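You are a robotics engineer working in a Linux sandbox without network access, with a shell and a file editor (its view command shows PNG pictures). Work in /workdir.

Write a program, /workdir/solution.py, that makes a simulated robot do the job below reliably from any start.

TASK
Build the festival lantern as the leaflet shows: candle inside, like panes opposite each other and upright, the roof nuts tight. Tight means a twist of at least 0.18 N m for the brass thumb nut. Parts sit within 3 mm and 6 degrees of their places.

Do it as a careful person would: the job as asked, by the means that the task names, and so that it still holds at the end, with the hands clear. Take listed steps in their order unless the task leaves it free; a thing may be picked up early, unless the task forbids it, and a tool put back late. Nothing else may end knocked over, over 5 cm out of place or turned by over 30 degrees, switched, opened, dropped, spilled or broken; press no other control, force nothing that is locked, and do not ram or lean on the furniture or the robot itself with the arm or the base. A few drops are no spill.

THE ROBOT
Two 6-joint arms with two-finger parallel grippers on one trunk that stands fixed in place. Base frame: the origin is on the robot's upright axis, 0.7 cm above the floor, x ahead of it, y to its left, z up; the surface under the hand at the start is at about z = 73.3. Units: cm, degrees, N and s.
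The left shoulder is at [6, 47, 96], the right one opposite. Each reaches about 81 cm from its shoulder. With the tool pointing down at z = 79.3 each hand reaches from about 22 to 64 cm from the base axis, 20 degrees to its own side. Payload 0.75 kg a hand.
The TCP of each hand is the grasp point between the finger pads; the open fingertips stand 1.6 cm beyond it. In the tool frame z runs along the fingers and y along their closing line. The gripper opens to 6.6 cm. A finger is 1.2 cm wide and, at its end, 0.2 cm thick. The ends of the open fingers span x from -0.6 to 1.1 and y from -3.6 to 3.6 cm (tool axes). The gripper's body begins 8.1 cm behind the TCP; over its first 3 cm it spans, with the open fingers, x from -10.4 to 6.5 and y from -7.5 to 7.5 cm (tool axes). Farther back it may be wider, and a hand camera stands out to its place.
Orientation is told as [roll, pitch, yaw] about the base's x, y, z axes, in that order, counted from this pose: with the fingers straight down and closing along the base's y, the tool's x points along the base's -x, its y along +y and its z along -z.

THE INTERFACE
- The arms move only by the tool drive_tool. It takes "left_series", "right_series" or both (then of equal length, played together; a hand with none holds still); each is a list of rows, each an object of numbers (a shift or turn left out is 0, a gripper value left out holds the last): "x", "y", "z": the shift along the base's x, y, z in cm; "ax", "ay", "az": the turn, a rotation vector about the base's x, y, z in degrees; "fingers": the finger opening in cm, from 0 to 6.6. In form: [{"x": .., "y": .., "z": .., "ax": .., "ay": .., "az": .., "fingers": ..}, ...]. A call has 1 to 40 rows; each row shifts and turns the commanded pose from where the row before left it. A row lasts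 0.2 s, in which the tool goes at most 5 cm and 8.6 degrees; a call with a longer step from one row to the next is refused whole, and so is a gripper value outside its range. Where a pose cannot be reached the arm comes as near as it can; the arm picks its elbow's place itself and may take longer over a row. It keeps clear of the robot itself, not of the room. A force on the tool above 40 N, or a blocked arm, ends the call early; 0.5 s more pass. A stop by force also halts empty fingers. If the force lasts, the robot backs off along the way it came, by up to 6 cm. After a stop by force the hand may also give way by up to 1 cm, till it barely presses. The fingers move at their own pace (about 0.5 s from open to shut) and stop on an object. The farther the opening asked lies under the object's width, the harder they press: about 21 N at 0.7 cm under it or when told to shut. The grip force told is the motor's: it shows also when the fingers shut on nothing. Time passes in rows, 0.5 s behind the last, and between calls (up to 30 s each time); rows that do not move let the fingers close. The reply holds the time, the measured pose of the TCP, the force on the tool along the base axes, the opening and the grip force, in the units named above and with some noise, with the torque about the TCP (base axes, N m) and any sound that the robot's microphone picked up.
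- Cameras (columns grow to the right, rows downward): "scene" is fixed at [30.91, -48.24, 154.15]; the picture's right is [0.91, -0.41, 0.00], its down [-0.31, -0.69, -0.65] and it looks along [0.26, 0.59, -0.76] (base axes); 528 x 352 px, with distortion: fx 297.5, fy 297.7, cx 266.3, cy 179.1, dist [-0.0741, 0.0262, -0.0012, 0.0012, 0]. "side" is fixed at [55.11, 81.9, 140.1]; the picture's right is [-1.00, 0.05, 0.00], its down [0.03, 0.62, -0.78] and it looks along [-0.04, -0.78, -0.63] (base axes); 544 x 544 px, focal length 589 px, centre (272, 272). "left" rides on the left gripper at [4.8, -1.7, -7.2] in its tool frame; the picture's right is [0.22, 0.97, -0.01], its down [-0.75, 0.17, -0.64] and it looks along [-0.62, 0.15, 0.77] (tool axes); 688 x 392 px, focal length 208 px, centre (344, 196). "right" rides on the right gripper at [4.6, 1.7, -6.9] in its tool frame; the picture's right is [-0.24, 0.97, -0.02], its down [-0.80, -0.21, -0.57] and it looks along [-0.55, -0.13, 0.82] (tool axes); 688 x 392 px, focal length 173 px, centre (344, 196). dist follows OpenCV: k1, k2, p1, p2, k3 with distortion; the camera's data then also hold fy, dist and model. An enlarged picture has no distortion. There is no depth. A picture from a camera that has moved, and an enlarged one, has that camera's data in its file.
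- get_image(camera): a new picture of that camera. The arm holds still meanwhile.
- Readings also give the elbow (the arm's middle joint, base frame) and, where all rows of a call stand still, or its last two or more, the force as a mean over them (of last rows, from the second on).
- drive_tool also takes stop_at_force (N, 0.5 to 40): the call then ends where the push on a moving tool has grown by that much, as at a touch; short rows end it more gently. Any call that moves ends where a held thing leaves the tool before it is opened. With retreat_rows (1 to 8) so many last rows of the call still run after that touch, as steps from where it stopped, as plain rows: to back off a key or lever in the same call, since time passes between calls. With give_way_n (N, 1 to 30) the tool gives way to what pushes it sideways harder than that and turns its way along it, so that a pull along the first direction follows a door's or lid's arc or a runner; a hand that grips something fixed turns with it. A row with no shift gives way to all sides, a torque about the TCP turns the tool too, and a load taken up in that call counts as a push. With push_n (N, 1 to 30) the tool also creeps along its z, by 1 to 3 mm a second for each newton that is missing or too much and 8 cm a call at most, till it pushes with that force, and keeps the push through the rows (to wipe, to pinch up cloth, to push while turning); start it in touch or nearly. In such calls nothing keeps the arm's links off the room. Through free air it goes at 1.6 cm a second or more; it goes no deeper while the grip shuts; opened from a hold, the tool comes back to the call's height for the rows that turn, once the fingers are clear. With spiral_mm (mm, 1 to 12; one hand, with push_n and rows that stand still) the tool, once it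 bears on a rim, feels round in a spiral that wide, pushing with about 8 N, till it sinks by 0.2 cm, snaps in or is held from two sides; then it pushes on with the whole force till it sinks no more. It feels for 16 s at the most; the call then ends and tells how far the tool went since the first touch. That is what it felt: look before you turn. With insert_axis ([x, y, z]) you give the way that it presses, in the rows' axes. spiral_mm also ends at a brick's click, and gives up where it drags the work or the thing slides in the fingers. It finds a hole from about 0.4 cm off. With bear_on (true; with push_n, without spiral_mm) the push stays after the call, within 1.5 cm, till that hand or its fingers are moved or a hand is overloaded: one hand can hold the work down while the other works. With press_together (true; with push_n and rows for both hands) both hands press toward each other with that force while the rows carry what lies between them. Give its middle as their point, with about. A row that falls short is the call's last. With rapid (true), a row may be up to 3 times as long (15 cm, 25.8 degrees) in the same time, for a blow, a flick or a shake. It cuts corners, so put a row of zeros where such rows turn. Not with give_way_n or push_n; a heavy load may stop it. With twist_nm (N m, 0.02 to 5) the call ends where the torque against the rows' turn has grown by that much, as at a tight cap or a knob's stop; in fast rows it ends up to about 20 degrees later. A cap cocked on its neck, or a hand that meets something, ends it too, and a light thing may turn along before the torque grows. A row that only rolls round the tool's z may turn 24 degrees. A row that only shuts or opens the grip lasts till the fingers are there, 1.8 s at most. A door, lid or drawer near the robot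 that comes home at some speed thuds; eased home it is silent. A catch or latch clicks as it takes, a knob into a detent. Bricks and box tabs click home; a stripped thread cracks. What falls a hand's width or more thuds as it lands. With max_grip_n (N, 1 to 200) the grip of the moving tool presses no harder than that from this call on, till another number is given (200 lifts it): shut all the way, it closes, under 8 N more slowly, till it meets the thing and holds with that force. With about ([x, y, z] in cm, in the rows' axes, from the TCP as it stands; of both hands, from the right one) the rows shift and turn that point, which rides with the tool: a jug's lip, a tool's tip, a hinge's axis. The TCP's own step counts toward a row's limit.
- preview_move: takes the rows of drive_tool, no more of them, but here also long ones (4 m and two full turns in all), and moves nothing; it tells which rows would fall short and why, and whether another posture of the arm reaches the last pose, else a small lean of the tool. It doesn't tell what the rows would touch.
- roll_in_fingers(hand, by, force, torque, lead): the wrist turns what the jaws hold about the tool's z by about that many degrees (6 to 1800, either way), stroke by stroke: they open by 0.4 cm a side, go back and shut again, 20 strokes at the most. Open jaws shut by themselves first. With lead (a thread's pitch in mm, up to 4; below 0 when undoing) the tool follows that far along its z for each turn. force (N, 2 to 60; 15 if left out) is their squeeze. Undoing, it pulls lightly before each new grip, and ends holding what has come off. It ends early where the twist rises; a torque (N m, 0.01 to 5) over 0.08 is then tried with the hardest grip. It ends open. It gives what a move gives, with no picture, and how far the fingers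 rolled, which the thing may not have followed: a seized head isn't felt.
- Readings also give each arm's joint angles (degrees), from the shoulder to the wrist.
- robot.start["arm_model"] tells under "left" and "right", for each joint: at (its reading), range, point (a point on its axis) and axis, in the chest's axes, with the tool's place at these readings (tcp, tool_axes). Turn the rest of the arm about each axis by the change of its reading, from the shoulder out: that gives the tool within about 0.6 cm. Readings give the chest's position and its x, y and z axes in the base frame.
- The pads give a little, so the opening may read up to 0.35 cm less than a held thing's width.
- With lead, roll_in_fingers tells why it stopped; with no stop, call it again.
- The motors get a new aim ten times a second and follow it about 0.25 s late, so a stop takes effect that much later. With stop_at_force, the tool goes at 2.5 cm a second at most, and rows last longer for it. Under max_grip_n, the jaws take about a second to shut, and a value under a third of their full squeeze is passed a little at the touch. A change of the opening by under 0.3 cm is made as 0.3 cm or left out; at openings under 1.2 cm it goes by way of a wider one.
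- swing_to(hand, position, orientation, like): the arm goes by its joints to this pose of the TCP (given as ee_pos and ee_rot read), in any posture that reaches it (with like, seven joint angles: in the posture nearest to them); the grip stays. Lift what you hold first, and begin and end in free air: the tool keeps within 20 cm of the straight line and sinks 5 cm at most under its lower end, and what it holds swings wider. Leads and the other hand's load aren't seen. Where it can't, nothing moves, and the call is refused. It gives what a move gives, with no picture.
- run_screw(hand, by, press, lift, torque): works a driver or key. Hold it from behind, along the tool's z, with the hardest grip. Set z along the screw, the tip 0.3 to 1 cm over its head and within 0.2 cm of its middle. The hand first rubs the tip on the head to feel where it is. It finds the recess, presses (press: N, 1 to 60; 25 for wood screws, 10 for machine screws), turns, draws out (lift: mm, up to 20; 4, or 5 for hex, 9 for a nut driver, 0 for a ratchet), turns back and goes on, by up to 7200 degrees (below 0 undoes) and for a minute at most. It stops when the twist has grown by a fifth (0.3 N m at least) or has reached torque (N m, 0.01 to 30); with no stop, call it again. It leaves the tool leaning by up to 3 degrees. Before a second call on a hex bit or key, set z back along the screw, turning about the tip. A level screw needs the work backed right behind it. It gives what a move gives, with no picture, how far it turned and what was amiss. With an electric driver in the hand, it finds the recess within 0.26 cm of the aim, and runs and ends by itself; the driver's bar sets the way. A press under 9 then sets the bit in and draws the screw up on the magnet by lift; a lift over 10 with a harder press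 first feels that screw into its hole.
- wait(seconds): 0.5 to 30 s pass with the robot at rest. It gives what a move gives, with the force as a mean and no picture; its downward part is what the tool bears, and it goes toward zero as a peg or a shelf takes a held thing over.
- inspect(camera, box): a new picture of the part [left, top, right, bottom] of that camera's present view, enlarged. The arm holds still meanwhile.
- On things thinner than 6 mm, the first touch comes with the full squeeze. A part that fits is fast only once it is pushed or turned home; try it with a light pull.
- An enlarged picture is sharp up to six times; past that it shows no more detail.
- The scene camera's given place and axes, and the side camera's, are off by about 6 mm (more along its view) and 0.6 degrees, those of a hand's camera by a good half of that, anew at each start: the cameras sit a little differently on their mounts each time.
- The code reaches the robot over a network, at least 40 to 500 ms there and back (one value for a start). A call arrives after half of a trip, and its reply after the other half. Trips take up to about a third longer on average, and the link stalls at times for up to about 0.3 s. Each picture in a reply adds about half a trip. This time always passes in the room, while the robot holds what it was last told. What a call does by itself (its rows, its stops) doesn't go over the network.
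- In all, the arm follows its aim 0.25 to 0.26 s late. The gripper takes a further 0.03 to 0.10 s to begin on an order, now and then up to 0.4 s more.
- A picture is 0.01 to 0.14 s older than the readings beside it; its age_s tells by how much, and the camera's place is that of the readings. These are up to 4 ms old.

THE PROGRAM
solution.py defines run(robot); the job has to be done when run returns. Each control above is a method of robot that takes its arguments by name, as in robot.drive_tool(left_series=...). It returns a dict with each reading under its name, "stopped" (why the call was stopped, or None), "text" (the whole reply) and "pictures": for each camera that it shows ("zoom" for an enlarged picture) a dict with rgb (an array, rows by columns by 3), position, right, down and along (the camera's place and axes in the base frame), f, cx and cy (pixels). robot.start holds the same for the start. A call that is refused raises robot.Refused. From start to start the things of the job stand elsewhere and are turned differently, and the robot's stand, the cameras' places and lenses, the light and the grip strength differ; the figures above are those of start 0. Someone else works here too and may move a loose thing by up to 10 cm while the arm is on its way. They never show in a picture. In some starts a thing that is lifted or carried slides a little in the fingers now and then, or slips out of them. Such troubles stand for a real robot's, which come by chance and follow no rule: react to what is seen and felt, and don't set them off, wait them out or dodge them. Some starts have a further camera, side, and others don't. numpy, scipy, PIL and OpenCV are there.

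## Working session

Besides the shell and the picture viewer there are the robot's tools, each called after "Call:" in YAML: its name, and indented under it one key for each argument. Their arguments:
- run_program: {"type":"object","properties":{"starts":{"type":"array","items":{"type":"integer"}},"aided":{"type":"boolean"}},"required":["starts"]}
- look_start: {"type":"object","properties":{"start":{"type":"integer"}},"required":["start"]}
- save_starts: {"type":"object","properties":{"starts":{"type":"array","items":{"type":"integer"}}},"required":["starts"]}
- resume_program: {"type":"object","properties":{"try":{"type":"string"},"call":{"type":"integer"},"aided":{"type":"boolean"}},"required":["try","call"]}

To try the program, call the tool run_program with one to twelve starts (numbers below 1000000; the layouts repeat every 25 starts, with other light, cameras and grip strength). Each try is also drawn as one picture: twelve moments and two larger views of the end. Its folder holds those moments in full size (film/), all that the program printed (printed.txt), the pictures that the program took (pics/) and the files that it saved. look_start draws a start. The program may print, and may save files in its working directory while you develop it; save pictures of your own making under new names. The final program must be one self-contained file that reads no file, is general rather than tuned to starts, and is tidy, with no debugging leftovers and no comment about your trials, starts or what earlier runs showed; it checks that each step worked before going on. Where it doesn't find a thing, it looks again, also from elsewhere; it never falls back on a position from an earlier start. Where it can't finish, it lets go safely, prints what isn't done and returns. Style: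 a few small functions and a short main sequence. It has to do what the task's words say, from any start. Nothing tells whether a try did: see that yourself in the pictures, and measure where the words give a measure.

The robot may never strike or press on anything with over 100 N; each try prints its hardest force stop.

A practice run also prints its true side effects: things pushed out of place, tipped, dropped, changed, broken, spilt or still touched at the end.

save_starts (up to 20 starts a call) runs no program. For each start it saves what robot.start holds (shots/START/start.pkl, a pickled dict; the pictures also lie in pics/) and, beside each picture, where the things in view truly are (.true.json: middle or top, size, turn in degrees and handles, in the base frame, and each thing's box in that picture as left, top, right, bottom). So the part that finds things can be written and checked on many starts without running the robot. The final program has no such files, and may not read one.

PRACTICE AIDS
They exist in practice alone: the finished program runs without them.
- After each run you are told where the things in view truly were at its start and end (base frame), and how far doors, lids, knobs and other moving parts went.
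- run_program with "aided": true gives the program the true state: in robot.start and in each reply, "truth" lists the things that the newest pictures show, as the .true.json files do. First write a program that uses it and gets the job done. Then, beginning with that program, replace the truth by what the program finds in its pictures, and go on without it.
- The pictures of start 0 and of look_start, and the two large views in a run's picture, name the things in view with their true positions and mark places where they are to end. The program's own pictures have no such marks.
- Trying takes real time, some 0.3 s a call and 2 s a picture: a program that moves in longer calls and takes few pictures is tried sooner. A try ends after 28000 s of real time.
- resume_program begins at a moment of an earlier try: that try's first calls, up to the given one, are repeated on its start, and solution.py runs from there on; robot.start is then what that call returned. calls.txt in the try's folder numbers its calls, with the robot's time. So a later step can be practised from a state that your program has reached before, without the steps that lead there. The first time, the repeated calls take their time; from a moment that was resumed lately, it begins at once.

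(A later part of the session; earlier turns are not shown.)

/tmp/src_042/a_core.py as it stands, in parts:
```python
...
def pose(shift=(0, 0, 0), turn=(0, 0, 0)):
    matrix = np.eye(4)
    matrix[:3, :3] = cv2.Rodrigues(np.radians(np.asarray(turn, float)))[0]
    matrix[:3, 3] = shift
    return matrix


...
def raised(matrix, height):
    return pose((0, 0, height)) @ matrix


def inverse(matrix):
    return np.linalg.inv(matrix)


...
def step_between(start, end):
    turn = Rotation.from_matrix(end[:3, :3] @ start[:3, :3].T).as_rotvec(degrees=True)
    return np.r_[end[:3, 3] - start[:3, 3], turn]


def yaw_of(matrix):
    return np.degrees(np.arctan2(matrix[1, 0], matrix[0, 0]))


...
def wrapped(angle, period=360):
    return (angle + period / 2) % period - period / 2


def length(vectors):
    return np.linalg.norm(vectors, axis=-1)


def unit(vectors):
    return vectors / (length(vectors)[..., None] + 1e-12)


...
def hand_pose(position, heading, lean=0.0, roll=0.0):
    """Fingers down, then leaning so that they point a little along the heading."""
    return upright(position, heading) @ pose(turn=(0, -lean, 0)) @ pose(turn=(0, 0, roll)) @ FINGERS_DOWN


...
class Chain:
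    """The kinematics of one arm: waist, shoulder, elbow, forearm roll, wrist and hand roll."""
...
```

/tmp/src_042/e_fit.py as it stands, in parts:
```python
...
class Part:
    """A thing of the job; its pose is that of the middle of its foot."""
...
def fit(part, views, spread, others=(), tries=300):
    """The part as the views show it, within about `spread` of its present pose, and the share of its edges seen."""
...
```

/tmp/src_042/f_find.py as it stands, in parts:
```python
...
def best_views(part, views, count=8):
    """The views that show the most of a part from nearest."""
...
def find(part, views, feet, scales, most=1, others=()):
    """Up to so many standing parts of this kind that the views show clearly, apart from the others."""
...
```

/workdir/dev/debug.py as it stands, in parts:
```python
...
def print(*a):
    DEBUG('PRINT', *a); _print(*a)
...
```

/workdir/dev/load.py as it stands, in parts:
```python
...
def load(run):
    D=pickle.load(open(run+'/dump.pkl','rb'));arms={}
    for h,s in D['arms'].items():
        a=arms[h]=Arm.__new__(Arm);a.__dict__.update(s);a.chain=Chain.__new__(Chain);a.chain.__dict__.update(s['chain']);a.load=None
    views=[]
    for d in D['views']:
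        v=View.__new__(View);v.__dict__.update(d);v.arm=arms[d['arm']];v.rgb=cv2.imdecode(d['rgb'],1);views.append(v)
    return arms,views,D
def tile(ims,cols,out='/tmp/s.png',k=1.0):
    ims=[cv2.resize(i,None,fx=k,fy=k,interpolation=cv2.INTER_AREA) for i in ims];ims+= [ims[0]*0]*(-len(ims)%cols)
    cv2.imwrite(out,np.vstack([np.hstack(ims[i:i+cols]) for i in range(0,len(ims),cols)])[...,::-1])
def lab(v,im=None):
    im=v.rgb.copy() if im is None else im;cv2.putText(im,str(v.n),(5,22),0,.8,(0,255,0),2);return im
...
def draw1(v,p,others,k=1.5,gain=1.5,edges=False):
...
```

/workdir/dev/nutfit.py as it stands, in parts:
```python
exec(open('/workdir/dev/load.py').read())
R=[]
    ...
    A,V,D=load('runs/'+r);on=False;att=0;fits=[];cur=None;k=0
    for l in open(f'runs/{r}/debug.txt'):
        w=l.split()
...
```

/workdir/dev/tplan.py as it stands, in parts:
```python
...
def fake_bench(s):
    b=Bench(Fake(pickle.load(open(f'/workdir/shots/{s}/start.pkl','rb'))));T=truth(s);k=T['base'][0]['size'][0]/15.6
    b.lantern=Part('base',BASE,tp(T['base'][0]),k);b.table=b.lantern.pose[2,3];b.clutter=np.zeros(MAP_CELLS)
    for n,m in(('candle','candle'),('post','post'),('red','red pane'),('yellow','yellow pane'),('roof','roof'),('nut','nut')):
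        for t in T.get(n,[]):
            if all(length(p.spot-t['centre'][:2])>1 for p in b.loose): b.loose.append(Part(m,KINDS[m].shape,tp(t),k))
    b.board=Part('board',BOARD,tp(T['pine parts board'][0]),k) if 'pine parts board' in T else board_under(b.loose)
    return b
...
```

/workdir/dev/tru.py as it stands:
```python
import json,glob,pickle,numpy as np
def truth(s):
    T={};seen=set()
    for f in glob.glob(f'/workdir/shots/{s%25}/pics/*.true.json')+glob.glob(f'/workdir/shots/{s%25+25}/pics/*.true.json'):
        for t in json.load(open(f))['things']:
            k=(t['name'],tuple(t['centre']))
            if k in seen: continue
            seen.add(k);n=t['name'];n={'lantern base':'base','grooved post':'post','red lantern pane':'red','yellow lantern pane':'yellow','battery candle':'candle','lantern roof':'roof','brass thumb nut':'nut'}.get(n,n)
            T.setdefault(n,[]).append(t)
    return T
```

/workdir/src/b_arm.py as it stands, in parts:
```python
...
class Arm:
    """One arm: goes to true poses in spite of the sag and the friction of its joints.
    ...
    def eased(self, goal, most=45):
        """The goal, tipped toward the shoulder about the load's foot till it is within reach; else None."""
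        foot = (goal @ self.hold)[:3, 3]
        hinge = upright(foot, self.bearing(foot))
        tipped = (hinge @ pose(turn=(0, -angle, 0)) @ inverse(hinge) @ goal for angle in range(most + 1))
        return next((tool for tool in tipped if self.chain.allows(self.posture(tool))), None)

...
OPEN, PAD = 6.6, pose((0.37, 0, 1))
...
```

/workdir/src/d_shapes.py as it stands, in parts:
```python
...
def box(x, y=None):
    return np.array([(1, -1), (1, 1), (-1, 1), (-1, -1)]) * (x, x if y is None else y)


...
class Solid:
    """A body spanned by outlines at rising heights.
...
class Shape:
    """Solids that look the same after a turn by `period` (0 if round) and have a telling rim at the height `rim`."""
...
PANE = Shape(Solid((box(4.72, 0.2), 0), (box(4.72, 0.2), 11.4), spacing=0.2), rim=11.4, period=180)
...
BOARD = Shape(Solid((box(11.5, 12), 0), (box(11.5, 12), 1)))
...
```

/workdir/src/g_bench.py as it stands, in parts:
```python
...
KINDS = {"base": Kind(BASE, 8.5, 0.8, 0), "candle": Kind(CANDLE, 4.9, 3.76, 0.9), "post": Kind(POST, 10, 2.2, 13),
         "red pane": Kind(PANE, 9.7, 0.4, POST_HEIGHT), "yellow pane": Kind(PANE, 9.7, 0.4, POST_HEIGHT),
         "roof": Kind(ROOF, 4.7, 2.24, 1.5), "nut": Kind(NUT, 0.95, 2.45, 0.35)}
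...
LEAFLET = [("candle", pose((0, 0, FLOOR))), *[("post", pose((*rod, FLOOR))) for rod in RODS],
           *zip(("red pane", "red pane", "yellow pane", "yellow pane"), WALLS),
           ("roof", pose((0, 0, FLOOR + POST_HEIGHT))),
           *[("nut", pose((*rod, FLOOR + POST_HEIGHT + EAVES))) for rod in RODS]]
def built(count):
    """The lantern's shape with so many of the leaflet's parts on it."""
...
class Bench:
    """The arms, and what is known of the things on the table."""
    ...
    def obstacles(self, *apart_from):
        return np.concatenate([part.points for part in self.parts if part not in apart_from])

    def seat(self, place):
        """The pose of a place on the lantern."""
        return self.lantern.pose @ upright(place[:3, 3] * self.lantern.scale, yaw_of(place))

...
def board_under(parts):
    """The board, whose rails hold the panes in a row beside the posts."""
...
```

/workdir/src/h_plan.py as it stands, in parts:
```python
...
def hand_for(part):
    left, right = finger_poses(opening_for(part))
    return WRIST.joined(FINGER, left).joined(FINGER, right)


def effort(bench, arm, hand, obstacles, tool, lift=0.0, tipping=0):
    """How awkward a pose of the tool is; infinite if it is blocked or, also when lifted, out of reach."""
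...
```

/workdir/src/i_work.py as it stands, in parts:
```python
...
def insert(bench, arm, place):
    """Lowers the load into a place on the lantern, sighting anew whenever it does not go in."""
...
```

```bash
cd /workdir && cat > /tmp/a.py <<'E'
exec(open('/workdir/dev/load.py').read())
for s in range(32):
    T=truth(s);P=[(n,t) for n in('red','yellow') for t in T.get(n,[])]
    P.sort(key=lambda p:np.hypot(p[1]['centre'][0]-6,p[1]['centre'][1]-47))
    b=T.get('pine parts board',[{}])[0]
    print(s,[(n[0],round(np.hypot(t['centre'][0]-6,t['centre'][1]-47),1),int(wrapped(t['yaw']+90,180))) for n,t in P].__repr__().replace('np.float64','').replace("'",''),b.get('centre'),b.get('size'),b.get('yaw'))
arms,V,D=load('runs/046_start17')
tile([lab(v) for v in V[:3]],2)
E
OMP_NUM_THREADS=1 python3 /tmp/a.py; ls runs/046_start17/film | tail -3; ls shots/17/pics
```

```text
0 [(r, (46.0), 7), (r, (51.4), 7), (y, (56.9), 7), (y, (62.4), 7)] [57.7, 36.4, 74.8] [22.8, 23.8, 3.0] -83.0
1 [(r, (44.7), 7), (r, (44.8), 7), (r, (50.5), 7), (y, (56.3), 7), (y, (62.2), 7)] [57.0, 37.1, 74.6] [24.2, 25.2, 3.2] -83.0
2 [(r, (42.6), 2), (r, (47.5), 2), (y, (52.4), 2), (y, (57.6), 2)] [51.5, 30.7, 74.5] [21.5, 22.4, 2.8] -88.0
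3 [(r, (44.5), -4), (r, (49.8), -4), (y, (55.3), -4), (y, (60.7), -4)] None None None
4 [(y, (54.3), 35), (r, (57.3), 35), (r, (60.7), 35), (y, (64.4), 35)] [59.5, 31.8, 76.0] [22.0, 22.9, 2.9] -55.0
5 [(r, (42.3), 13), (r, (46.5), 13), (y, (51.1), 13), (y, (56.0), 13)] [48.1, 28.6, 75.7] [23.6, 24.6, 3.1] -77.0
6 [(r, (40.1), 5), (r, (45.8), 5), (y, (51.7), 5), (y, (57.7), 5)] [52.1, 37.9, 76.1] [24.1, 25.2, 3.1] -85.0
7 [(r, (34.0), -36), (r, (39.7), -36), (y, (45.7), -36), (y, (51.5), -36)] [48.1, 33.7, 75.8] [23.1, 24.1, 3.0] -126.0
8 [(r, (38.8), -5), (r, (44.8), -5), (y, (51.1), -5), (y, (57.4), -5)] None None None
9 [(r, (36.5), -28), (r, (42.6), -28), (y, (48.9), -28), (y, (55.2), -28)] [51.5, 35.4, 75.9] [24.2, 25.3, 3.2] -118.0
10 [(y, (36.3), -3), (r, (42.2), -3), (y, (48.3), -3), (r, (54.4), -3)] [49.7, 38.2, 74.6] [23.9, 25.0, 3.1] -93.0
11 [(r, (53.6), 5), (y, (57.6), 5), (r, (62.1), 5), (y, (66.9), 5)] [50.9, 13.0, 74.7] [24.4, 25.4, 3.2] -85.0
12 [(r, (45.8), -2), (r, (50.8), -2), (y, (56.0), -2), (y, (61.2), -2)] None None None
13 [(r, (39.5), -15), (r, (45.0), -15), (y, (50.5), -15), (y, (56.0), -15)] [51.0, 32.8, 75.0] [21.3, 22.2, 2.8] -105.0
14 [(r, (46.0), 5), (r, (51.8), 5), (y, (57.7), 5), (y, (63.7), 5)] None None None
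15 [(r, (46.4), -7), (y, (51.2), -7), (r, (56.2), -7), (y, (61.3), -7)] None None None
16 [(y, (44.7), -3), (r, (50.2), -3), (y, (55.9), -3), (r, (61.6), -3)] [57.8, 38.1, 76.1] [22.2, 23.1, 2.9] -93.0
17 [(r, (50.2), -8), (r, (56.2), -8), (y, (60.2), 5), (y, (68.3), -8)] None None None
18 [(r, (48.6), 2), (r, (53.7), 2), (y, (58.8), 2), (y, (64.1), 2)] None None None
19 [(r, (47.3), 12), (r, (52.1), 12), (y, (56.9), 12), (y, (61.9), 12)] None None None
20 [(r, (45.2), -15), (r, (51.1), -15), (y, (57.1), -15), (y, (63.1), -15)] None None None
21 [(r, (38.2), 1), (r, (43.7), 1), (y, (49.2), 1), (y, (54.9), 1)] [49.0, 34.7, 75.4] [23.1, 24.1, 3.0] -89.0
22 [(y, (47.4), 19), (y, (52.2), 19), (r, (57.2), 19), (r, (62.4), 19)] [57.4, 37.9, 75.6] [23.0, 24.0, 3.0] -71.0
23 [(y, (48.3), 13), (y, (53.4), 13), (r, (58.6), 13), (r, (64.0), 13)] None None None
24 [(r, (47.9), -17), (r, (51.4), -27), (y, (59.1), -17), (y, (64.8), -17)] None None None
25 [(r, (46.0), 7), (r, (51.4), 7), (y, (56.9), 7), (y, (62.4), 7)] [57.7, 36.4, 74.8] [22.8, 23.8, 3.0] -83.0
26 [(r, (44.7), 7), (r, (44.8), 7), (r, (50.5), 7), (y, (56.3), 7), (y, (62.2), 7)] [57.0, 37.1, 74.6] [24.2, 25.2, 3.2] -83.0
27 [(r, (42.6), 2), (r, (47.5), 2), (y, (52.4), 2), (y, (57.6), 2)] [51.5, 30.7, 74.5] [21.5, 22.4, 2.8] -88.0
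28 [(r, (44.5), -4), (r, (49.8), -4), (y, (55.3), -4), (y, (60.7), -4)] None None None
29 [(y, (54.3), 35), (r, (57.3), 35), (r, (60.7), 35), (y, (64.4), 35)] [59.5, 31.8, 76.0] [22.0, 22.9, 2.9] -55.0
30 [(r, (42.3), 13), (r, (46.5), 13), (y, (51.1), 13), (y, (56.0), 13)] [48.1, 28.6, 75.7] [23.6, 24.6, 3.1] -77.0
31 [(r, (40.1), 5), (r, (45.8), 5), (y, (51.7), 5), (y, (57.7), 5)] [52.1, 37.9, 76.1] [24.1, 25.2, 3.1] -85.0
09_1378s.png
10_1378s.png
11_1378s.png
000_left.json
000_left.png
000_left.true.json
000_right.json
000_right.png
000_right.true.json
000_scene.json
000_scene.png
000_scene.true.json
000_side.json
000_side.png
000_side.true.json
```

View /tmp/s.png

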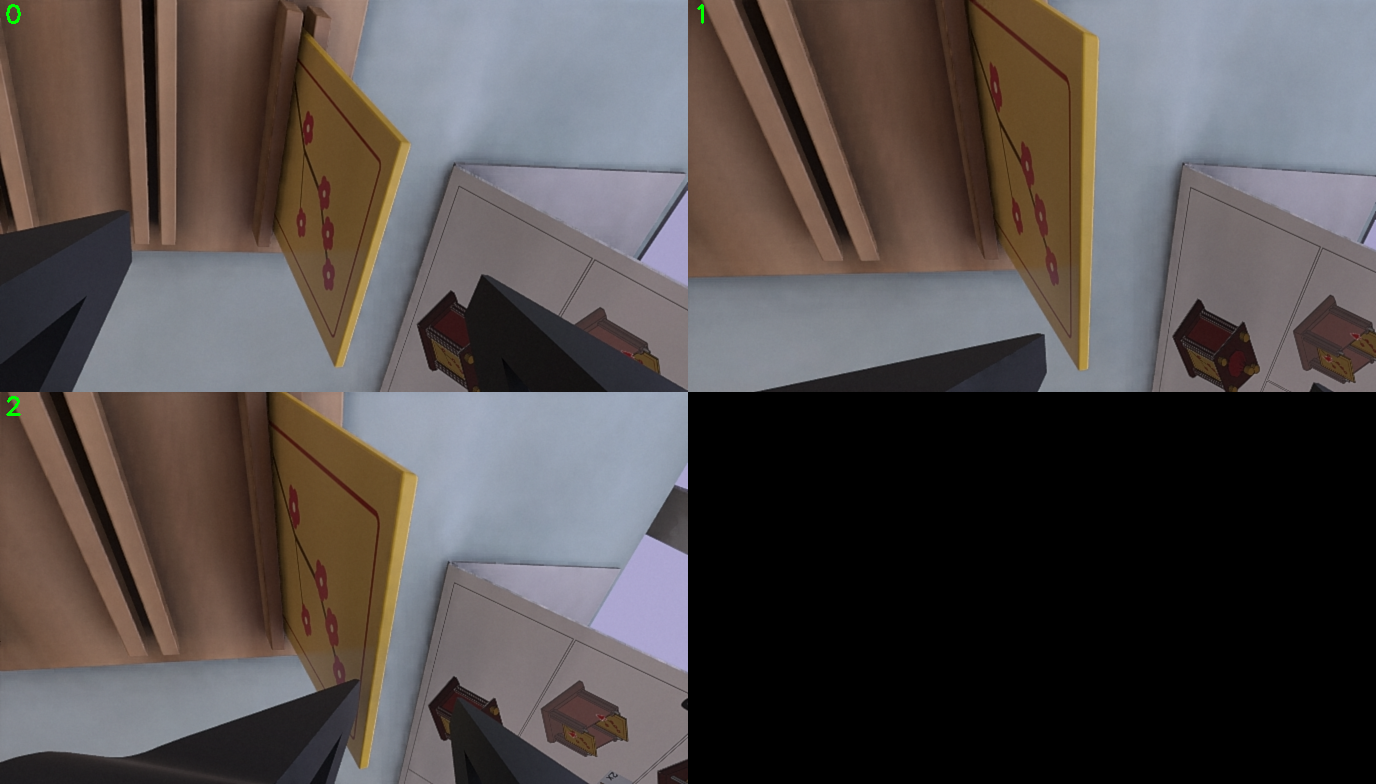

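```bash
cd /workdir && cat > dev/state.py <<'E'
exec(open('/workdir/dev/load.py').read())
def state(r,k):
    c=pickle.load(open(f'/workdir/runs/{r}/check.pkl','rb'))[k];b=Bench.__new__(Bench);b.arms=[]
    for s in c['arms']:
        a=Arm.__new__(Arm);a.__dict__.update(s);a.chain=Chain.__new__(Chain);a.chain.__dict__.update(s['chain']);a.load=None;b.arms.append(a)
    P=[Part(**dict(p,shape=BOARD if p['name']=='board' else KINDS[p['name']].shape)) for p in c['parts']]
    b.lantern,b.board,*b.loose=P;b.table,b.clutter,b.done=c['table'],c['clutter'],c['done'];b.lantern.shape=built(b.done);return b
E
cat > /tmp/a.py <<'E'
exec(open('/workdir/dev/state.py').read())
b=state('042_start17',8);arm=b.arms[0];p=[p for p in b.loose if p.shape is PANE][0];target=b.seat(LEAFLET[8][1])
print(p.pose[:3,3],target[:3,3],yaw_of(target))
hand,obs=hand_for(p),b.obstacles()
for pull in (0,2,4,6,8):
  P=pose(np.r_[pull*unit(arm.chain.shoulder[:2]-p.spot),0])@p.pose;out=[]
  for lean in range(-40,51,10):
    g=hand_pose((0,0,9.7*p.scale),0,lean)@inverse(PAD);best=99,99
    for t in (0,180):
        tool=P@pose(turn=(0,0,t))@g;e=arm.eased(raised(tool,1),45)
        if e is not None: best=min(best,(round(np.degrees(np.arccos(np.clip(e[:3,1]@tool[:3,1],-1,1)))),round(length(step_between(tool,e)[3:]))))
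    put=min(effort(b,arm,hand,obs,target@pose(turn=(0,0,t))@g,14) for t in (0,180))
    out.append('%d:%d/%d(%.0f)'%(lean,*best,put))
  print(pull,*out)
E
OMP_NUM_THREADS=1 python3 /tmp/a.py
```

```text
[68.4  20.02 73.86] [35.6   7.2  75.28] -71.96554896980297
0 -40:32/33(21) -30:27/28(7) -20:26/27(6) -10:27/28(1) 0:29/30(1) 10:27/28(2) 20:26/27(3) 30:27/28(38) 40:30/31(inf) 50:99/99(inf)
2 -40:22/23(21) -30:20/21(7) -20:20/21(6) -10:21/22(1) 0:23/24(1) 10:21/22(2) 20:20/21(3) 30:20/21(38) 40:21/22(inf) 50:29/30(inf)
4 -40:14/15(21) -30:13/14(7) -20:14/15(6) -10:16/17(1) 0:18/19(1) 10:16/17(2) 20:14/15(3) 30:14/15(38) 40:14/15(inf) 50:16/17(inf)
6 -40:7/7(21) -30:8/8(7) -20:9/9(6) -10:11/11(1) 0:12/13(1) 10:11/11(2) 20:10/10(3) 30:8/8(38) 40:7/7(inf) 50:7/7(inf)
8 -40:0/0(21) -30:2/2(7) -20:3/3(6) -10:6/6(1) 0:8/8(1) 10:6/6(2) 20:4/4(3) 30:2/2(38) 40:0/0(inf) 50:0/0(inf)
```

```bash
cd /workdir && ls /tmp/*.png | head -30; ls runs/00*/pics | head -60; grep -rl "inspect" runs/00*/solution.py | head
```

```text
/tmp/s.png
/tmp/s2.png
/tmp/t.png
runs/003_start4/pics:
000_left.json
000_left.png
000_right.json
000_right.png
000_scene.json
000_scene.png
000_side.json
000_side.png
001_zoom.json
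001_zoom.png
002_zoom.json
002_zoom.png
003_zoom.json
003_zoom.png
004_zoom.json
004_zoom.png
005_zoom.json
005_zoom.png
006_zoom.json
006_zoom.png
007_zoom.json
007_zoom.png

runs/004_start0/pics:
000_left.json
000_left.png
000_right.json
000_right.png
000_scene.json
000_scene.png
000_side.json
000_side.png
001_zoom.json
001_zoom.png
002_zoom.json
002_zoom.png
003_zoom.json
003_zoom.png
004_zoom.json
004_zoom.png
005_zoom.json
005_zoom.png
006_zoom.json
006_zoom.png
007_zoom.json
007_zoom.png
008_zoom.json
008_zoom.png
009_zoom.json
009_zoom.png
010_zoom.json
010_zoom.png
011_zoom.json
011_zoom.png
012_zoom.json
012_zoom.png
013_zoom.json
013_zoom.png

runs/003_start4/solution.py
runs/004_start0/solution.py
runs/007_start1/solution.py
```

```bash
cd /workdir && cat > /tmp/a.py <<'E'
exec(open('/workdir/dev/load.py').read())
ims=[]
for s in (16,17,20,24,12,15):
    im=cv2.imread(f'shots/{s}/pics/000_scene.png')[20:260,150:470,::-1].copy();im=cv2.resize(im,None,fx=1.5,fy=1.5);cv2.putText(im,str(s),(5,22),0,.8,(0,255,0),2);ims.append(im)
tile(ims,3)
E
OMP_NUM_THREADS=1 python3 /tmp/a.py
```

```text
(no output)
```

View /tmp/s.png

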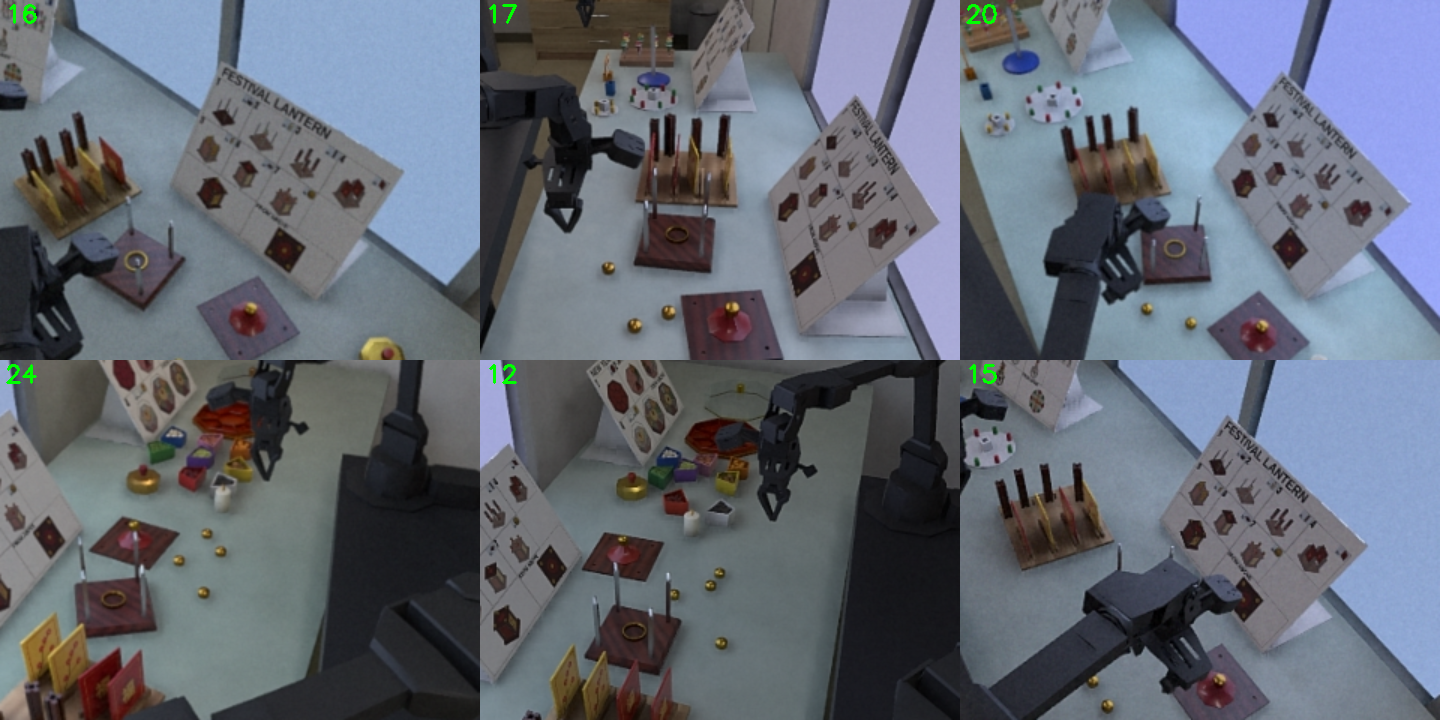

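```bash
cd /workdir && cat src/f_find.py src/c_calib.py; ls runs | tr '\n' ' '; python3 - <<'E'
import sys;sys.path.insert(0,'dev')
from tru import truth
import numpy as np
for s in (0,1,2,4,5,6,7,9):
    T=truth(s);b=T['pine parts board'][0];k=T['base'][0]['size'][0]/15.6;a=np.radians(b['yaw']);R=np.array([[np.cos(a),np.sin(a)],[-np.sin(a),np.cos(a)]])
    f=lambda t:(R@(np.array(t['centre'][:2])-b['centre'][:2])/k).round(1).tolist()
    print(s,round(k,3),(np.array(b['size'])/k).round(2),sorted(f(t)[::-1] for t in T['post']),sorted(f(t)[::-1] for t in T['red']+T['yellow']),round((T['post'][0]['foot_top_z'][0]-b['foot_top_z'][0])/k,2))
E
```

```text
# ---------------------------------------------------------------- finding parts

CELL, MAP_CORNER, MAP_CELLS = 0.25, np.array([18, -64]), (256, 512)


def spectrum_of_strokes(points, directions, weights):
    """Draws short strokes on a map of the table, as doubled angles, and gives the map's Fourier transform."""
    drawing = np.zeros(MAP_CELLS, np.complex64)
    cells = np.round(points / CELL).astype(int) % MAP_CELLS
    np.add.at(drawing, tuple(cells.T), weights * (unit(directions) @ [1, 1j]) ** 2)
    return fft.fft2(drawing)


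def level_edges(views, z):
    """The edges of all views laid on the level z, where those that truly lie at that level add up."""
    strokes = []
    for view in views:
        tree, marked = view.edges
        pixels, angle = tree.data[:, :2], np.arctan2(tree.data[:, 3], tree.data[:, 2]) / 2
        points = view.lay(pixels, z)
        directions = view.lay(pixels + np.c_[-np.sin(angle), np.cos(angle)], z) - points
        mapped = np.all((points > MAP_CORNER) & ((points - MAP_CORNER) / CELL < MAP_CELLS), axis=1)
        strokes.append((points - MAP_CORNER, directions, mapped * marked * np.minimum(length(directions), 0.15)))
    return ndimage.fourier_gaussian(spectrum_of_strokes(*map(np.concatenate, zip(*strokes))), 0.7)


def likely_places(part, views, feet, scales, count):
    """The poses, with the foot at one of the given heights, in which the part's rim meets the most edges."""
    shape = part.shape
    rim = shape.edges[np.isclose(shape.edges[:, 0, 2], shape.rim)]
    guesses, best, chosen = [], np.zeros(MAP_CELLS), np.zeros(MAP_CELLS, int)
    for foot, scale in itertools.product(feet, scales):
        edges = level_edges(views, foot + shape.rim * scale)
        for yaw in yaw_of(part.pose) - shape.period / 2 + np.arange(0, shape.period or 1, 3):
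            points, directions = carry(pose(turn=(0, 0, yaw)), rim[:, :2])[..., :2].transpose(1, 0, 2)
            score = fft.ifft2(edges * spectrum_of_strokes(points * scale, directions, 1).conj()).real
            chosen[score > best], best = len(guesses), np.maximum(best, score)
            guesses.append((foot, scale, yaw))
    peaks = np.argwhere(best == ndimage.maximum_filter(best, 13))
    for cell in peaks[np.argsort(-best[tuple(peaks.T)])[:count]]:
        foot, scale, yaw = guesses[chosen[tuple(cell)]]
        yield replace(part, pose=upright((*(MAP_CORNER + cell * CELL), foot), yaw), scale=scale,
                      pivot=pose((0, 0, shape.rim)))


def best_views(part, views, count=8):
    """The views that show the most of a part from nearest."""
    def worth(view):
        corners = part.corners[::max(1, len(part.corners) // 20)]
        seen = view.shows(view.project(corners)) & ~behind_fingers(view, corners)
        return seen.mean() / length(corners - view.camera[:3, 3]).mean()
    return sorted(views, key=worth)[-count:]


def find(part, views, feet, scales, most=1, others=()):
    """Up to so many standing parts of this kind that the views show clearly, apart from the others."""
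    spread = (0.3, 0.3, 0.3, 2 if part.shape is PANE else 0.3, 0.3, 4, 0.02 * (len(scales) > 1))
    sure, likely = [], []
    for guess in likely_places(part, views, feet, scales, 90):
        if len(sure) < most and not any(other.covers(guess.spot) for other in [*others, *sure]):
            guess, agreement = fit(guess, best_views(guess, views), spread, others, 40)
            DEBUG("find", part.name, guess.pose[:3, 3], agreement)
            likely.append((agreement, guess))
            sure += [guess] * (agreement > 0.4).item()
    for agreement, guess in sorted(likely, key=lambda pair: -pair[0]):
        if agreement > 0.32 and not any(other.covers(guess.spot) for other in sure):
            sure.append(guess)
    return sure[:most]


def is_red(pane, views):
    """Whether the upper margin of a pane is red rather than yellow."""
    margin = carry(pane.placed, [(x, 0, 11.1) for x in range(-4, 5)])
    colours = []
    for view in best_views(pane, views):
        pixels = view.project(margin)
        column, row = pixels[view.shows(pixels) & ~behind_fingers(view, margin)].round().astype(int).T
        colours += list(view.rgb[row, column] + 1.0)
    red, green, _ = np.transpose(colours)
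    DEBUG("colour", np.median(green / red))
    return np.median(green / red) < 0.65


# ---------------------------------------------------------------- calibration

# How far an arm's joint zeros (6), its camera's seat (shift 3, turn 3) and its place (3) may be off.
CALIBRATION_SPREAD = np.tile([0.8, 0.4, 0.6, 3, 2, 6, 0.35, 0.35, 0.4, 0.3, 0.3, 0.01, 0.4, 0.4, 0.4], 2)


def landmarks(view):
    """Rays through the distinctive spots of a picture, and what each spot looks like."""
    grey = cv2.cvtColor(view.rgb, cv2.COLOR_RGB2GRAY)
    grey = cv2.resize(cv2.convertScaleAbs(grey, alpha=130 / np.percentile(grey, 70)), None, fx=2, fy=2,
                      interpolation=cv2.INTER_CUBIC)
    spots, looks = cv2.SIFT_create(1500, contrastThreshold=0.015).detectAndCompute(grey, None)
    pixels = (np.array([spot.pt for spot in spots]) + 0.25) / 2
    rays = np.c_[(pixels - view.centre) / view.focal, np.ones(len(pixels))]
    free = ~behind_fingers(view, carry(view.camera, rays * 30))
    return unit(rays[free]), np.sqrt(looks / looks.sum(1, keepdims=True))[free]


def like_spots(first, second):
    """The index pairs of the spots that look clearly most alike in two pictures."""
    distance = 1 - first @ second.T
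    best, runner_up = np.partition(distance, 1, axis=1)[:, :2].T
    a, b = np.arange(len(first)), distance.argmin(1)
    return np.c_[a, b][(best < 0.55 * runner_up) & (distance.argmin(0)[b] == a)]


def calibrate(arms, views):
    """Finds the joints' zeros and the cameras' seats that make the rays of all pictures meet."""
    rays, looks = zip(*map(landmarks, views))
    counts = [len(bundle) for bundle in rays]
    rays, owner, first = np.concatenate(rays), np.repeat(range(len(views)), counts), np.cumsum([0, *counts])
    pairs = np.concatenate([like_spots(looks[i], looks[j]) + first[[i, j]]
                            for i, j in itertools.combinations(range(len(views)), 2)])

    def lines(x, spots):
        for arm, errors in zip(arms, x.reshape(2, -1)):
            arm.correct(errors)
        for view in views:
            view.camera = view.arm.camera(view.angles)
        cameras = np.array([view.camera for view in views])[owner[spots]]
        return cameras[:, :3, 3], np.einsum("nij,nj->ni", cameras[:, :3, :3], rays[spots])

    def pair_misses(x):
        (eye_a, a), (eye_b, b) = lines(x, pairs[:, 0]), lines(x, pairs[:, 1])
        plane_a, plane_b = np.cross(eye_a - eye_b, a), np.cross(eye_a - eye_b, b)
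        return np.degrees((plane_a * b).sum(1) / length(np.c_[plane_a, plane_b]))

    def meeting(x):
        eyes, ways = lines(x, spots)
        across = np.eye(3) - ways[:, None] * ways[:, :, None]
        points = np.linalg.solve((members @ across.reshape(-1, 9)).reshape(-1, 3, 3) + 1e-9 * np.eye(3),
                                 (members @ np.einsum("nij,nj->ni", across, eyes))[..., None])[track, :, 0]
        return points, np.degrees(unit(points - eyes) - ways)

    x = np.zeros(len(CALIBRATION_SPREAD))
    for tolerance in np.geomspace(6, 0.1, 12):
        misses, jacobian = slopes(pair_misses, x)
        x = fit_step(x, misses, jacobian, 0.2 / (tolerance ** 2 + misses ** 2), CALIBRATION_SPREAD)
    for tolerance in (0.6, 0.4, 0.25, 0.15, 0.1, 0.1, 0.1, 0.1):
        spots, links = np.unique(pairs[np.abs(pair_misses(x)) < 0.25], return_inverse=True)
        graph = sparse.coo_array((np.ones(len(links)), links.T), shape=(len(spots),) * 2)
        track = sparse.csgraph.connected_components(graph, directed=False)[1]
        members = sparse.csr_array((np.ones(len(track)), (track, range(len(track)))))
        misses, jacobian = slopes(lambda x: meeting(x)[1].ravel(), x)
        worst = ndimage.maximum(length(misses.reshape(-1, 3)), track, track)
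        weights = (tolerance / (tolerance ** 2 + worst ** 2 / 4)) ** 2
        x = fit_step(x, misses, jacobian, np.repeat(weights, 3), CALIBRATION_SPREAD)
    DEBUG("calib", len(pairs), len(spots), (worst < 0.3).mean(), np.bincount(np.bincount(track[worst < 0.3]))[2:8], "\n", x.reshape(2, 15))
003_start4 004_start0 005_start0 006_start0 006_start1 007_start1 008_start1 009_start1 010_start22 011_start22 012_start22 013_start22 014_start22 015_start22 016_start0 016_start1 016_start11 016_start12 016_start14 016_start15 016_start17 016_start2 016_start22 016_start3 016_start5 016_start8 017_start22 018_start22 019_start22 019_start3 020_start22 021_start22 022_start22 023_start22 024_start22 025_start22 026_start22 027_start22 028_start22 029_start22 030_start22 031_start22 032_start10 032_start13 032_start16 032_start6 032_start7 032_start9 033_start22 034_start22 035_start22 036_start0 036_start14 036_start17 036_start3 037_start0 037_start11 037_start17 037_start24 038_start0 038_start17 038_start24 038_start3 039_start0 040_start0 041_start0 042_start0 042_start11 042_start13 042_start14 042_start15 042_start17 042_start20 042_start21 043_start0 043_start14 043_start21 044_start17 045_start17 046_start17 0 0.994 [22.95 23.95  3.02] [[-9.3, -10.3], [-2.5, -9.9], [2.2, -6.2], [7.5, -6.6]] [[-9.3, 4.4], [-3.3, 4.5], [2.7, 4.6], [8.7, 4.6]] 1.01
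1 1.051 [23.02 23.97  3.04] [[-7.5, -7.7], [-2.6, -10.0], [2.8, -5.6], [8.3, -5.9]] [[-9.3, 4.4], [-9.2, 4.4], [-3.2, 4.5], [2.8, 4.5], [8.7, 4.5]] 1.05
2 0.936 [22.97 23.93  2.99] [[-10.6, -7.4], [-2.6, -5.1], [3.9, -5.8], [9.9, -5.6]] [[-9.1, 4.6], [-3.2, 4.6], [2.8, 4.5], [8.8, 4.5]] 0.96
4 0.955 [23.03 23.98  3.04] [[-10.5, -8.2], [-5.1, -7.0], [3.6, -5.1], [7.5, -7.6]] [[-9.1, 4.5], [-3.2, 4.5], [2.8, 4.5], [8.8, 4.5]] 1.05
5 1.026 [23.01 23.98  3.02] [[-8.6, -9.9], [-5.1, -6.6], [1.8, -6.2], [8.7, -6.4]] [[-9.2, 4.6], [-3.2, 4.6], [2.9, 4.5], [8.9, 4.5]] 0.97
6 1.051 [22.92 23.97  2.95] [[-8.9, -9.7], [-4.0, -5.6], [0.9, -9.8], [7.9, -9.9]] [[-8.8, 4.5], [-2.8, 4.5], [3.2, 4.6], [9.2, 4.5]] 0.95
7 1.006 [22.95 23.95  2.98] [[-8.9, -8.2], [-5.4, -8.1], [2.1, -6.6], [10.1, -7.4]] [[-9.2, 4.4], [-3.3, 4.5], [2.8, 4.5], [8.7, 4.5]] 0.99
9 1.051 [23.02 24.07  3.04] [[-6.6, -8.5], [-3.4, -6.5], [2.9, -5.9], [7.1, -9.4]] [[-9.2, 4.5], [-3.3, 4.6], [2.8, 4.6], [8.8, 4.6]] 0.95
```

```bash
cd /workdir && cat > /tmp/a.py <<'E'
exec(open('/workdir/dev/state.py').read())
arms,V,D=load('runs/042_start17');b=state('042_start17',8)
L=open('runs/042_start17/debug.txt').read();i=L.index('== step 8');import re
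n=[int(x) for x in re.findall(r'view (\d+)',L[i:])][:3];print(n,b.board.pose,b.board.scale)
vs=[V[j] for j in n]+best_views(b.board,V[:30],6)
def mk(h,w,o,z=3): return Shape(Solid((box(11.5,12),0),(box(11.5,12),1)),*[Solid((box(h,w),1),(box(h,w),z),at=(4.5,y+s)) for y in(-9,-3,3,9) for s in(-o,o)],rim=3,period=360)
P=b.board.pose
if P[1,0]>0: P=P@pose(turn=(0,0,180))
p,a=fit(Part('board',mk(5.5,.3,.6),P,b.board.scale),vs[3:],(1,1,.5,.3,.3,4,0));print(a,p.pose[:3,3])
for h,w,o in [(5.5,.3,.6),(5,.3,.6),(6,.3,.6),(5.5,.25,.5),(5.5,.3,.54),(5.5,.4,.64),(5.5,.35,.6),(5.5,.5,.74)]:
    q,a=fit(replace(p,shape=mk(h,w,o)),vs,(.3,.3,.3,.3,.3,2,0),tries=60);print(h,w,o,round(a,3),q.pose[:3,3])
q,a=fit(replace(p,shape=mk(5.5,.4,.64)),vs,(.3,.3,.3,.3,.3,2,0),tries=60)
tile([draw1(v,q,[],1,1.3) for v in (vs[0],vs[1],vs[-1],vs[-2],vs[-3],vs[-4])],2)
E
OMP_NUM_THREADS=1 python3 /tmp/a.py
```

```text
[136, 137, 138] [[ 0.12 -0.99  0.   58.93]
 [ 0.99  0.12  0.   25.92]
 [ 0.    0.    1.   72.65]
 [ 0.    0.    0.    1.  ]] 1.060439404127034
0.4345451483144827 [59.35 25.95 72.9 ]
5.5 0.3 0.6 0.409 [59.42 25.94 72.81]
5 0.3 0.6 0.407 [59.42 25.94 72.8 ]
6 0.3 0.6 0.387 [59.42 25.94 72.81]
5.5 0.25 0.5 0.4 [59.4  25.96 72.87]
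5.5 0.3 0.54 0.408 [59.39 25.96 72.88]
5.5 0.4 0.64 0.396 [59.39 25.96 72.88]
5.5 0.35 0.6 0.422 [59.39 25.96 72.86]
5.5 0.5 0.74 0.379 [59.41 25.95 72.88]
```

View /tmp/s.png

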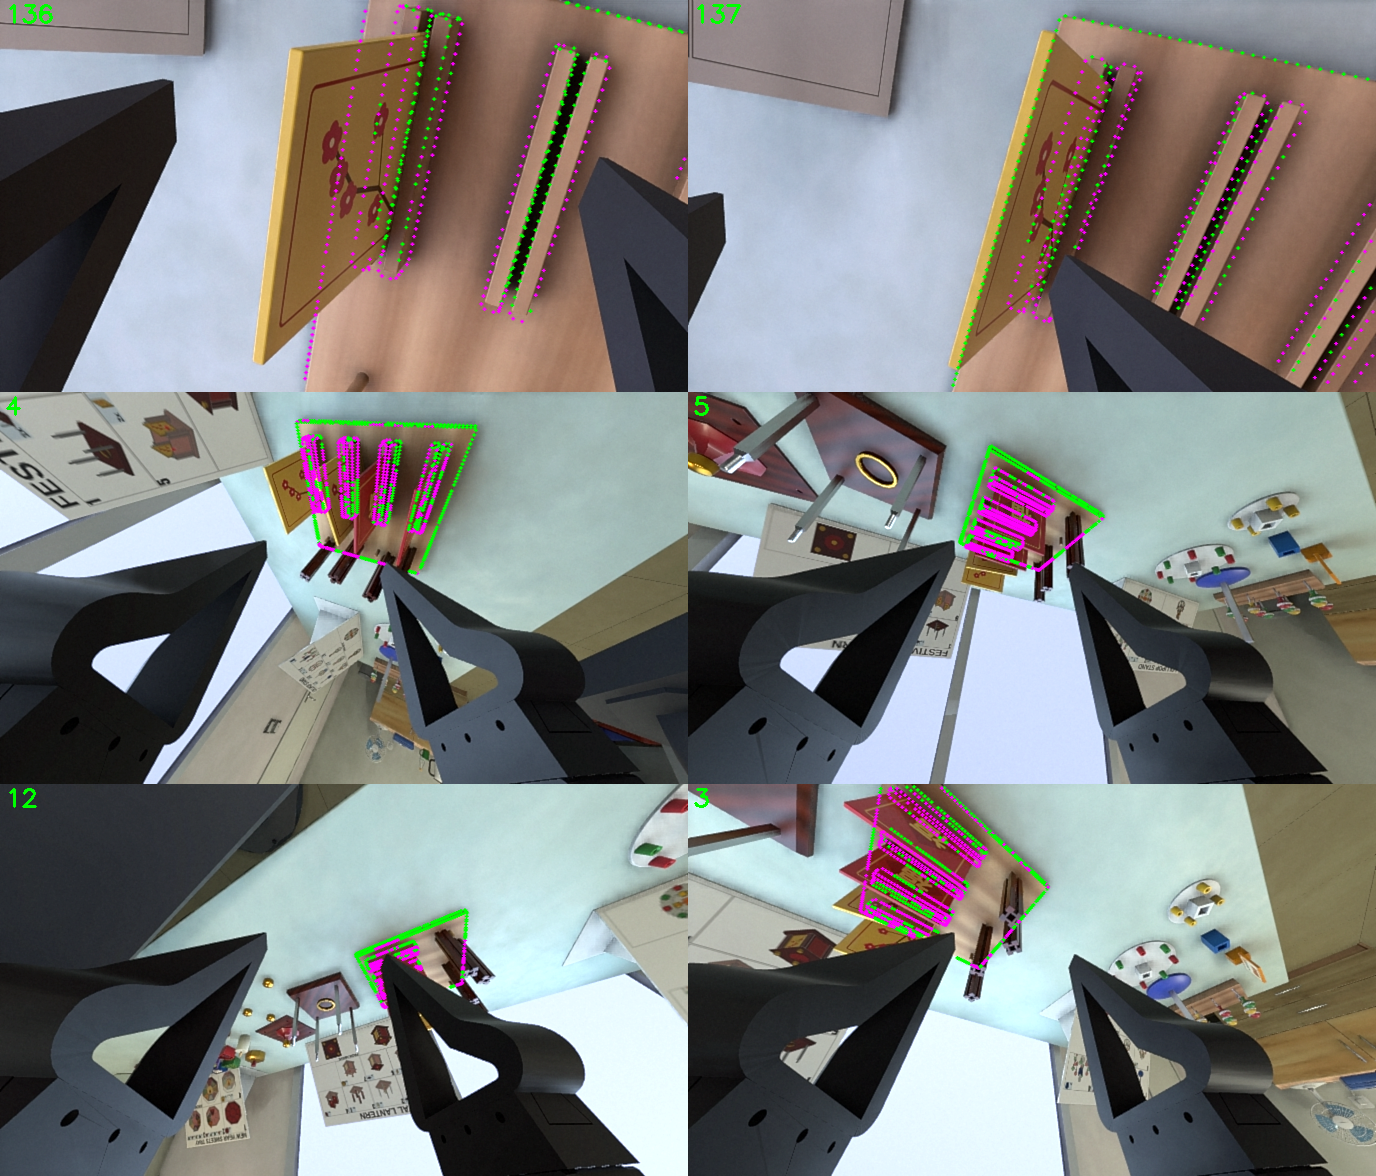

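```bash
cd /workdir && cat > /tmp/a.py <<'E'
exec(open('/workdir/dev/state.py').read())
import re,time
def DEBUG(*a): pass
def mk(h,w,o,z=3): return Shape(Solid((box(11.5,12),0),(box(11.5,12),1)),*[Solid((box(h,w),1),(box(h,w),z),at=(4.5,y+s)) for y in(-9,-3,3,9) for s in(-o,o)],rim=3,period=360)
for r in ('042_start17','042_start11','042_start14'):
  arms,V,D=load('runs/'+r);L=open(f'runs/{r}/debug.txt').read()
  for k in (5,7,8):
    b=state(r,k);n=[int(x) for x in re.findall(r'view (\d+)',L[L.index('== step %d'%k):])][:3];vs=[V[j] for j in n]
    P=b.board.pose
    if P[1,0]>0: P=P@pose(turn=(0,0,180))
    p,a=fit(Part('board',mk(5.2,.3,.54),P,b.board.scale),vs,(1,1,.5,.3,.3,4,0),b.loose);out=[]
    for c in [(5.2,.3,.54),(5,.3,.54),(5.4,.3,.54),(5.2,.25,.49),(5.2,.35,.59),(5.2,.3,.5),(5.2,.3,.58),(5.2,.3,.54,2.6),(5.2,.3,.54,2.2)]:
        out.append(round(fit(replace(p,shape=mk(*c)),vs,(.3,.3,.5,.3,.3,2,0),b.loose,tries=60)[1],2))
    print(r,k,p.pose[:3,3],round(b.table,2),*out)
E
OMP_NUM_THREADS=1 python3 /tmp/a.py
```

```text
042_start17 5 [59.27 25.78 72.37] 73.03 0.47 0.46 0.46 0.43 0.5 0.44 0.49 0.45 0.4
042_start17 7 [59.42 25.93 72.52] 73.03 0.43 0.43 0.44 0.35 0.55 0.36 0.48 0.47 0.37
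042_start17 8 [59.42 25.89 72.54] 73.03 0.43 0.44 0.44 0.42 0.61 0.43 0.49 0.5 0.48
042_start11 5 [50.98 12.94 72.73] 73.05 0.3 0.3 0.3 0.27 0.36 0.3 0.3 0.32 0.29
042_start11 7 [51.03 12.91 72.7 ] 73.05 0.32 0.31 0.32 0.29 0.43 0.32 0.36 0.37 0.3
042_start11 8 [51.04 13.02 72.67] 73.05 0.45 0.45 0.46 0.43 0.58 0.36 0.49 0.49 0.42
042_start14 5 [57.88 33.99 74.05] 74.36 0.34 0.33 0.33 0.32 0.42 0.32 0.37 0.4 0.37
042_start14 7 [57.91 33.98 73.93] 74.36 0.35 0.35 0.35 0.34 0.47 0.3 0.38 0.41 0.32
042_start14 8 [57.95 34.14 74.03] 74.36 0.45 0.45 0.47 0.41 0.58 0.35 0.45 0.45 0.38
```

```bash
cd /workdir && sed -i 's/for c in \[.*\]:/for c in [(5.2,.35,.59),(5.2,.35,.59,2.6),(5.2,.35,.59,2.5),(5.2,.35,.59,2.4),(5.2,.35,.59,2.2),(5.3,.35,.59,2.5),(5.4,.35,.59,2.5),(5.3,.35,.6,2.5),(5.3,.35,.62,2.5),(5.3,.38,.63,2.5)]:/; s/mk(5.2,.3,.54)/mk(5.3,.35,.6,2.5)/' /tmp/a.py && OMP_NUM_THREADS=1 python3 /tmp/a.py
```

```text
042_start17 5 [59.4  26.17 72.79] 73.03 0.5 0.5 0.49 0.48 0.5 0.5 0.53 0.5 0.54 0.46
042_start17 7 [59.39 25.97 72.81] 73.03 0.56 0.66 0.64 0.62 0.58 0.65 0.65 0.67 0.64 0.54
042_start17 8 [59.39 25.95 72.81] 73.03 0.61 0.68 0.7 0.71 0.64 0.71 0.71 0.74 0.68 0.54
042_start11 5 [50.98 13.24 73.21] 73.05 0.35 0.37 0.37 0.36 0.33 0.39 0.4 0.4 0.4 0.35
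042_start11 7 [51.   13.21 73.21] 73.05 0.43 0.51 0.49 0.5 0.48 0.5 0.52 0.53 0.5 0.41
042_start11 8 [50.99 13.16 73.11] 73.05 0.58 0.62 0.61 0.61 0.59 0.62 0.63 0.62 0.58 0.51
042_start14 5 [57.9  34.34 74.58] 74.36 0.41 0.47 0.46 0.45 0.43 0.49 0.5 0.51 0.53 0.47
042_start14 7 [57.9  34.28 74.51] 74.36 0.46 0.54 0.53 0.53 0.51 0.55 0.56 0.57 0.52 0.43
042_start14 8 [57.9  34.21 74.45] 74.36 0.57 0.59 0.58 0.57 0.54 0.58 0.59 0.58 0.52 0.47
```

```bash
cd /workdir && cat > /tmp/a.py <<'E'
exec(open('/workdir/dev/state.py').read())
import re,time
log=[]
def DEBUG(*a): log.append(a)
def mk(rim): return Shape(Solid((box(11.5,12),0),(box(11.5,12),1)),*[Solid((box(5.3,.35),1),(box(5.3,.35),2.5),at=(4.5,y+s)) for y in(-9,-3,3,9) for s in(-.6,.6)],rim=rim,period=360)
for r in sorted(glob.glob('runs/042*')+glob.glob('runs/038_start[23]*')+glob.glob('runs/032*')):
  r=r[5:];arms,V,D=load('runs/'+r)
  c=pickle.load(open(f'/workdir/runs/{r}/check.pkl','rb'))
  if not c: continue
  c=c[0];P=[Part(p['name'],KINDS[p['name']].shape,p['pose'],p['scale']) for p in c['parts'] if p['name'] in KINDS and p['name']!='base']
  old=board_under(P);out=[]
  for rim in (1,2.5):
    log.clear();t=time.time();f=find(Part('board',mk(rim),pose()),V[:30],[c['table']],[old.scale],1,P)
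    out.append('none' if not f else '%s %.0f n%d a%.2f t%.0f |'%((f[0].pose-old.pose)[:3,3],yaw_of(f[0].pose),len(log),log[-1][-1],time.time()-t))
  print(r,round(wrapped(yaw_of(old.pose)+90,180)-90),*out)
E
OMP_NUM_THREADS=1 python3 /tmp/a.py
```

```text
Traceback (most recent call last):
  File "/tmp/a.py", line 7, in <module>
    r=r[5:];arms,V,D=load('runs/'+r)
                     ~~~~^^^^^^^^^^^
  File "<string>", line 9, in load
FileNotFoundError: [Errno 2] No such file or directory: 'runs/032_start10/dump.pkl'
```

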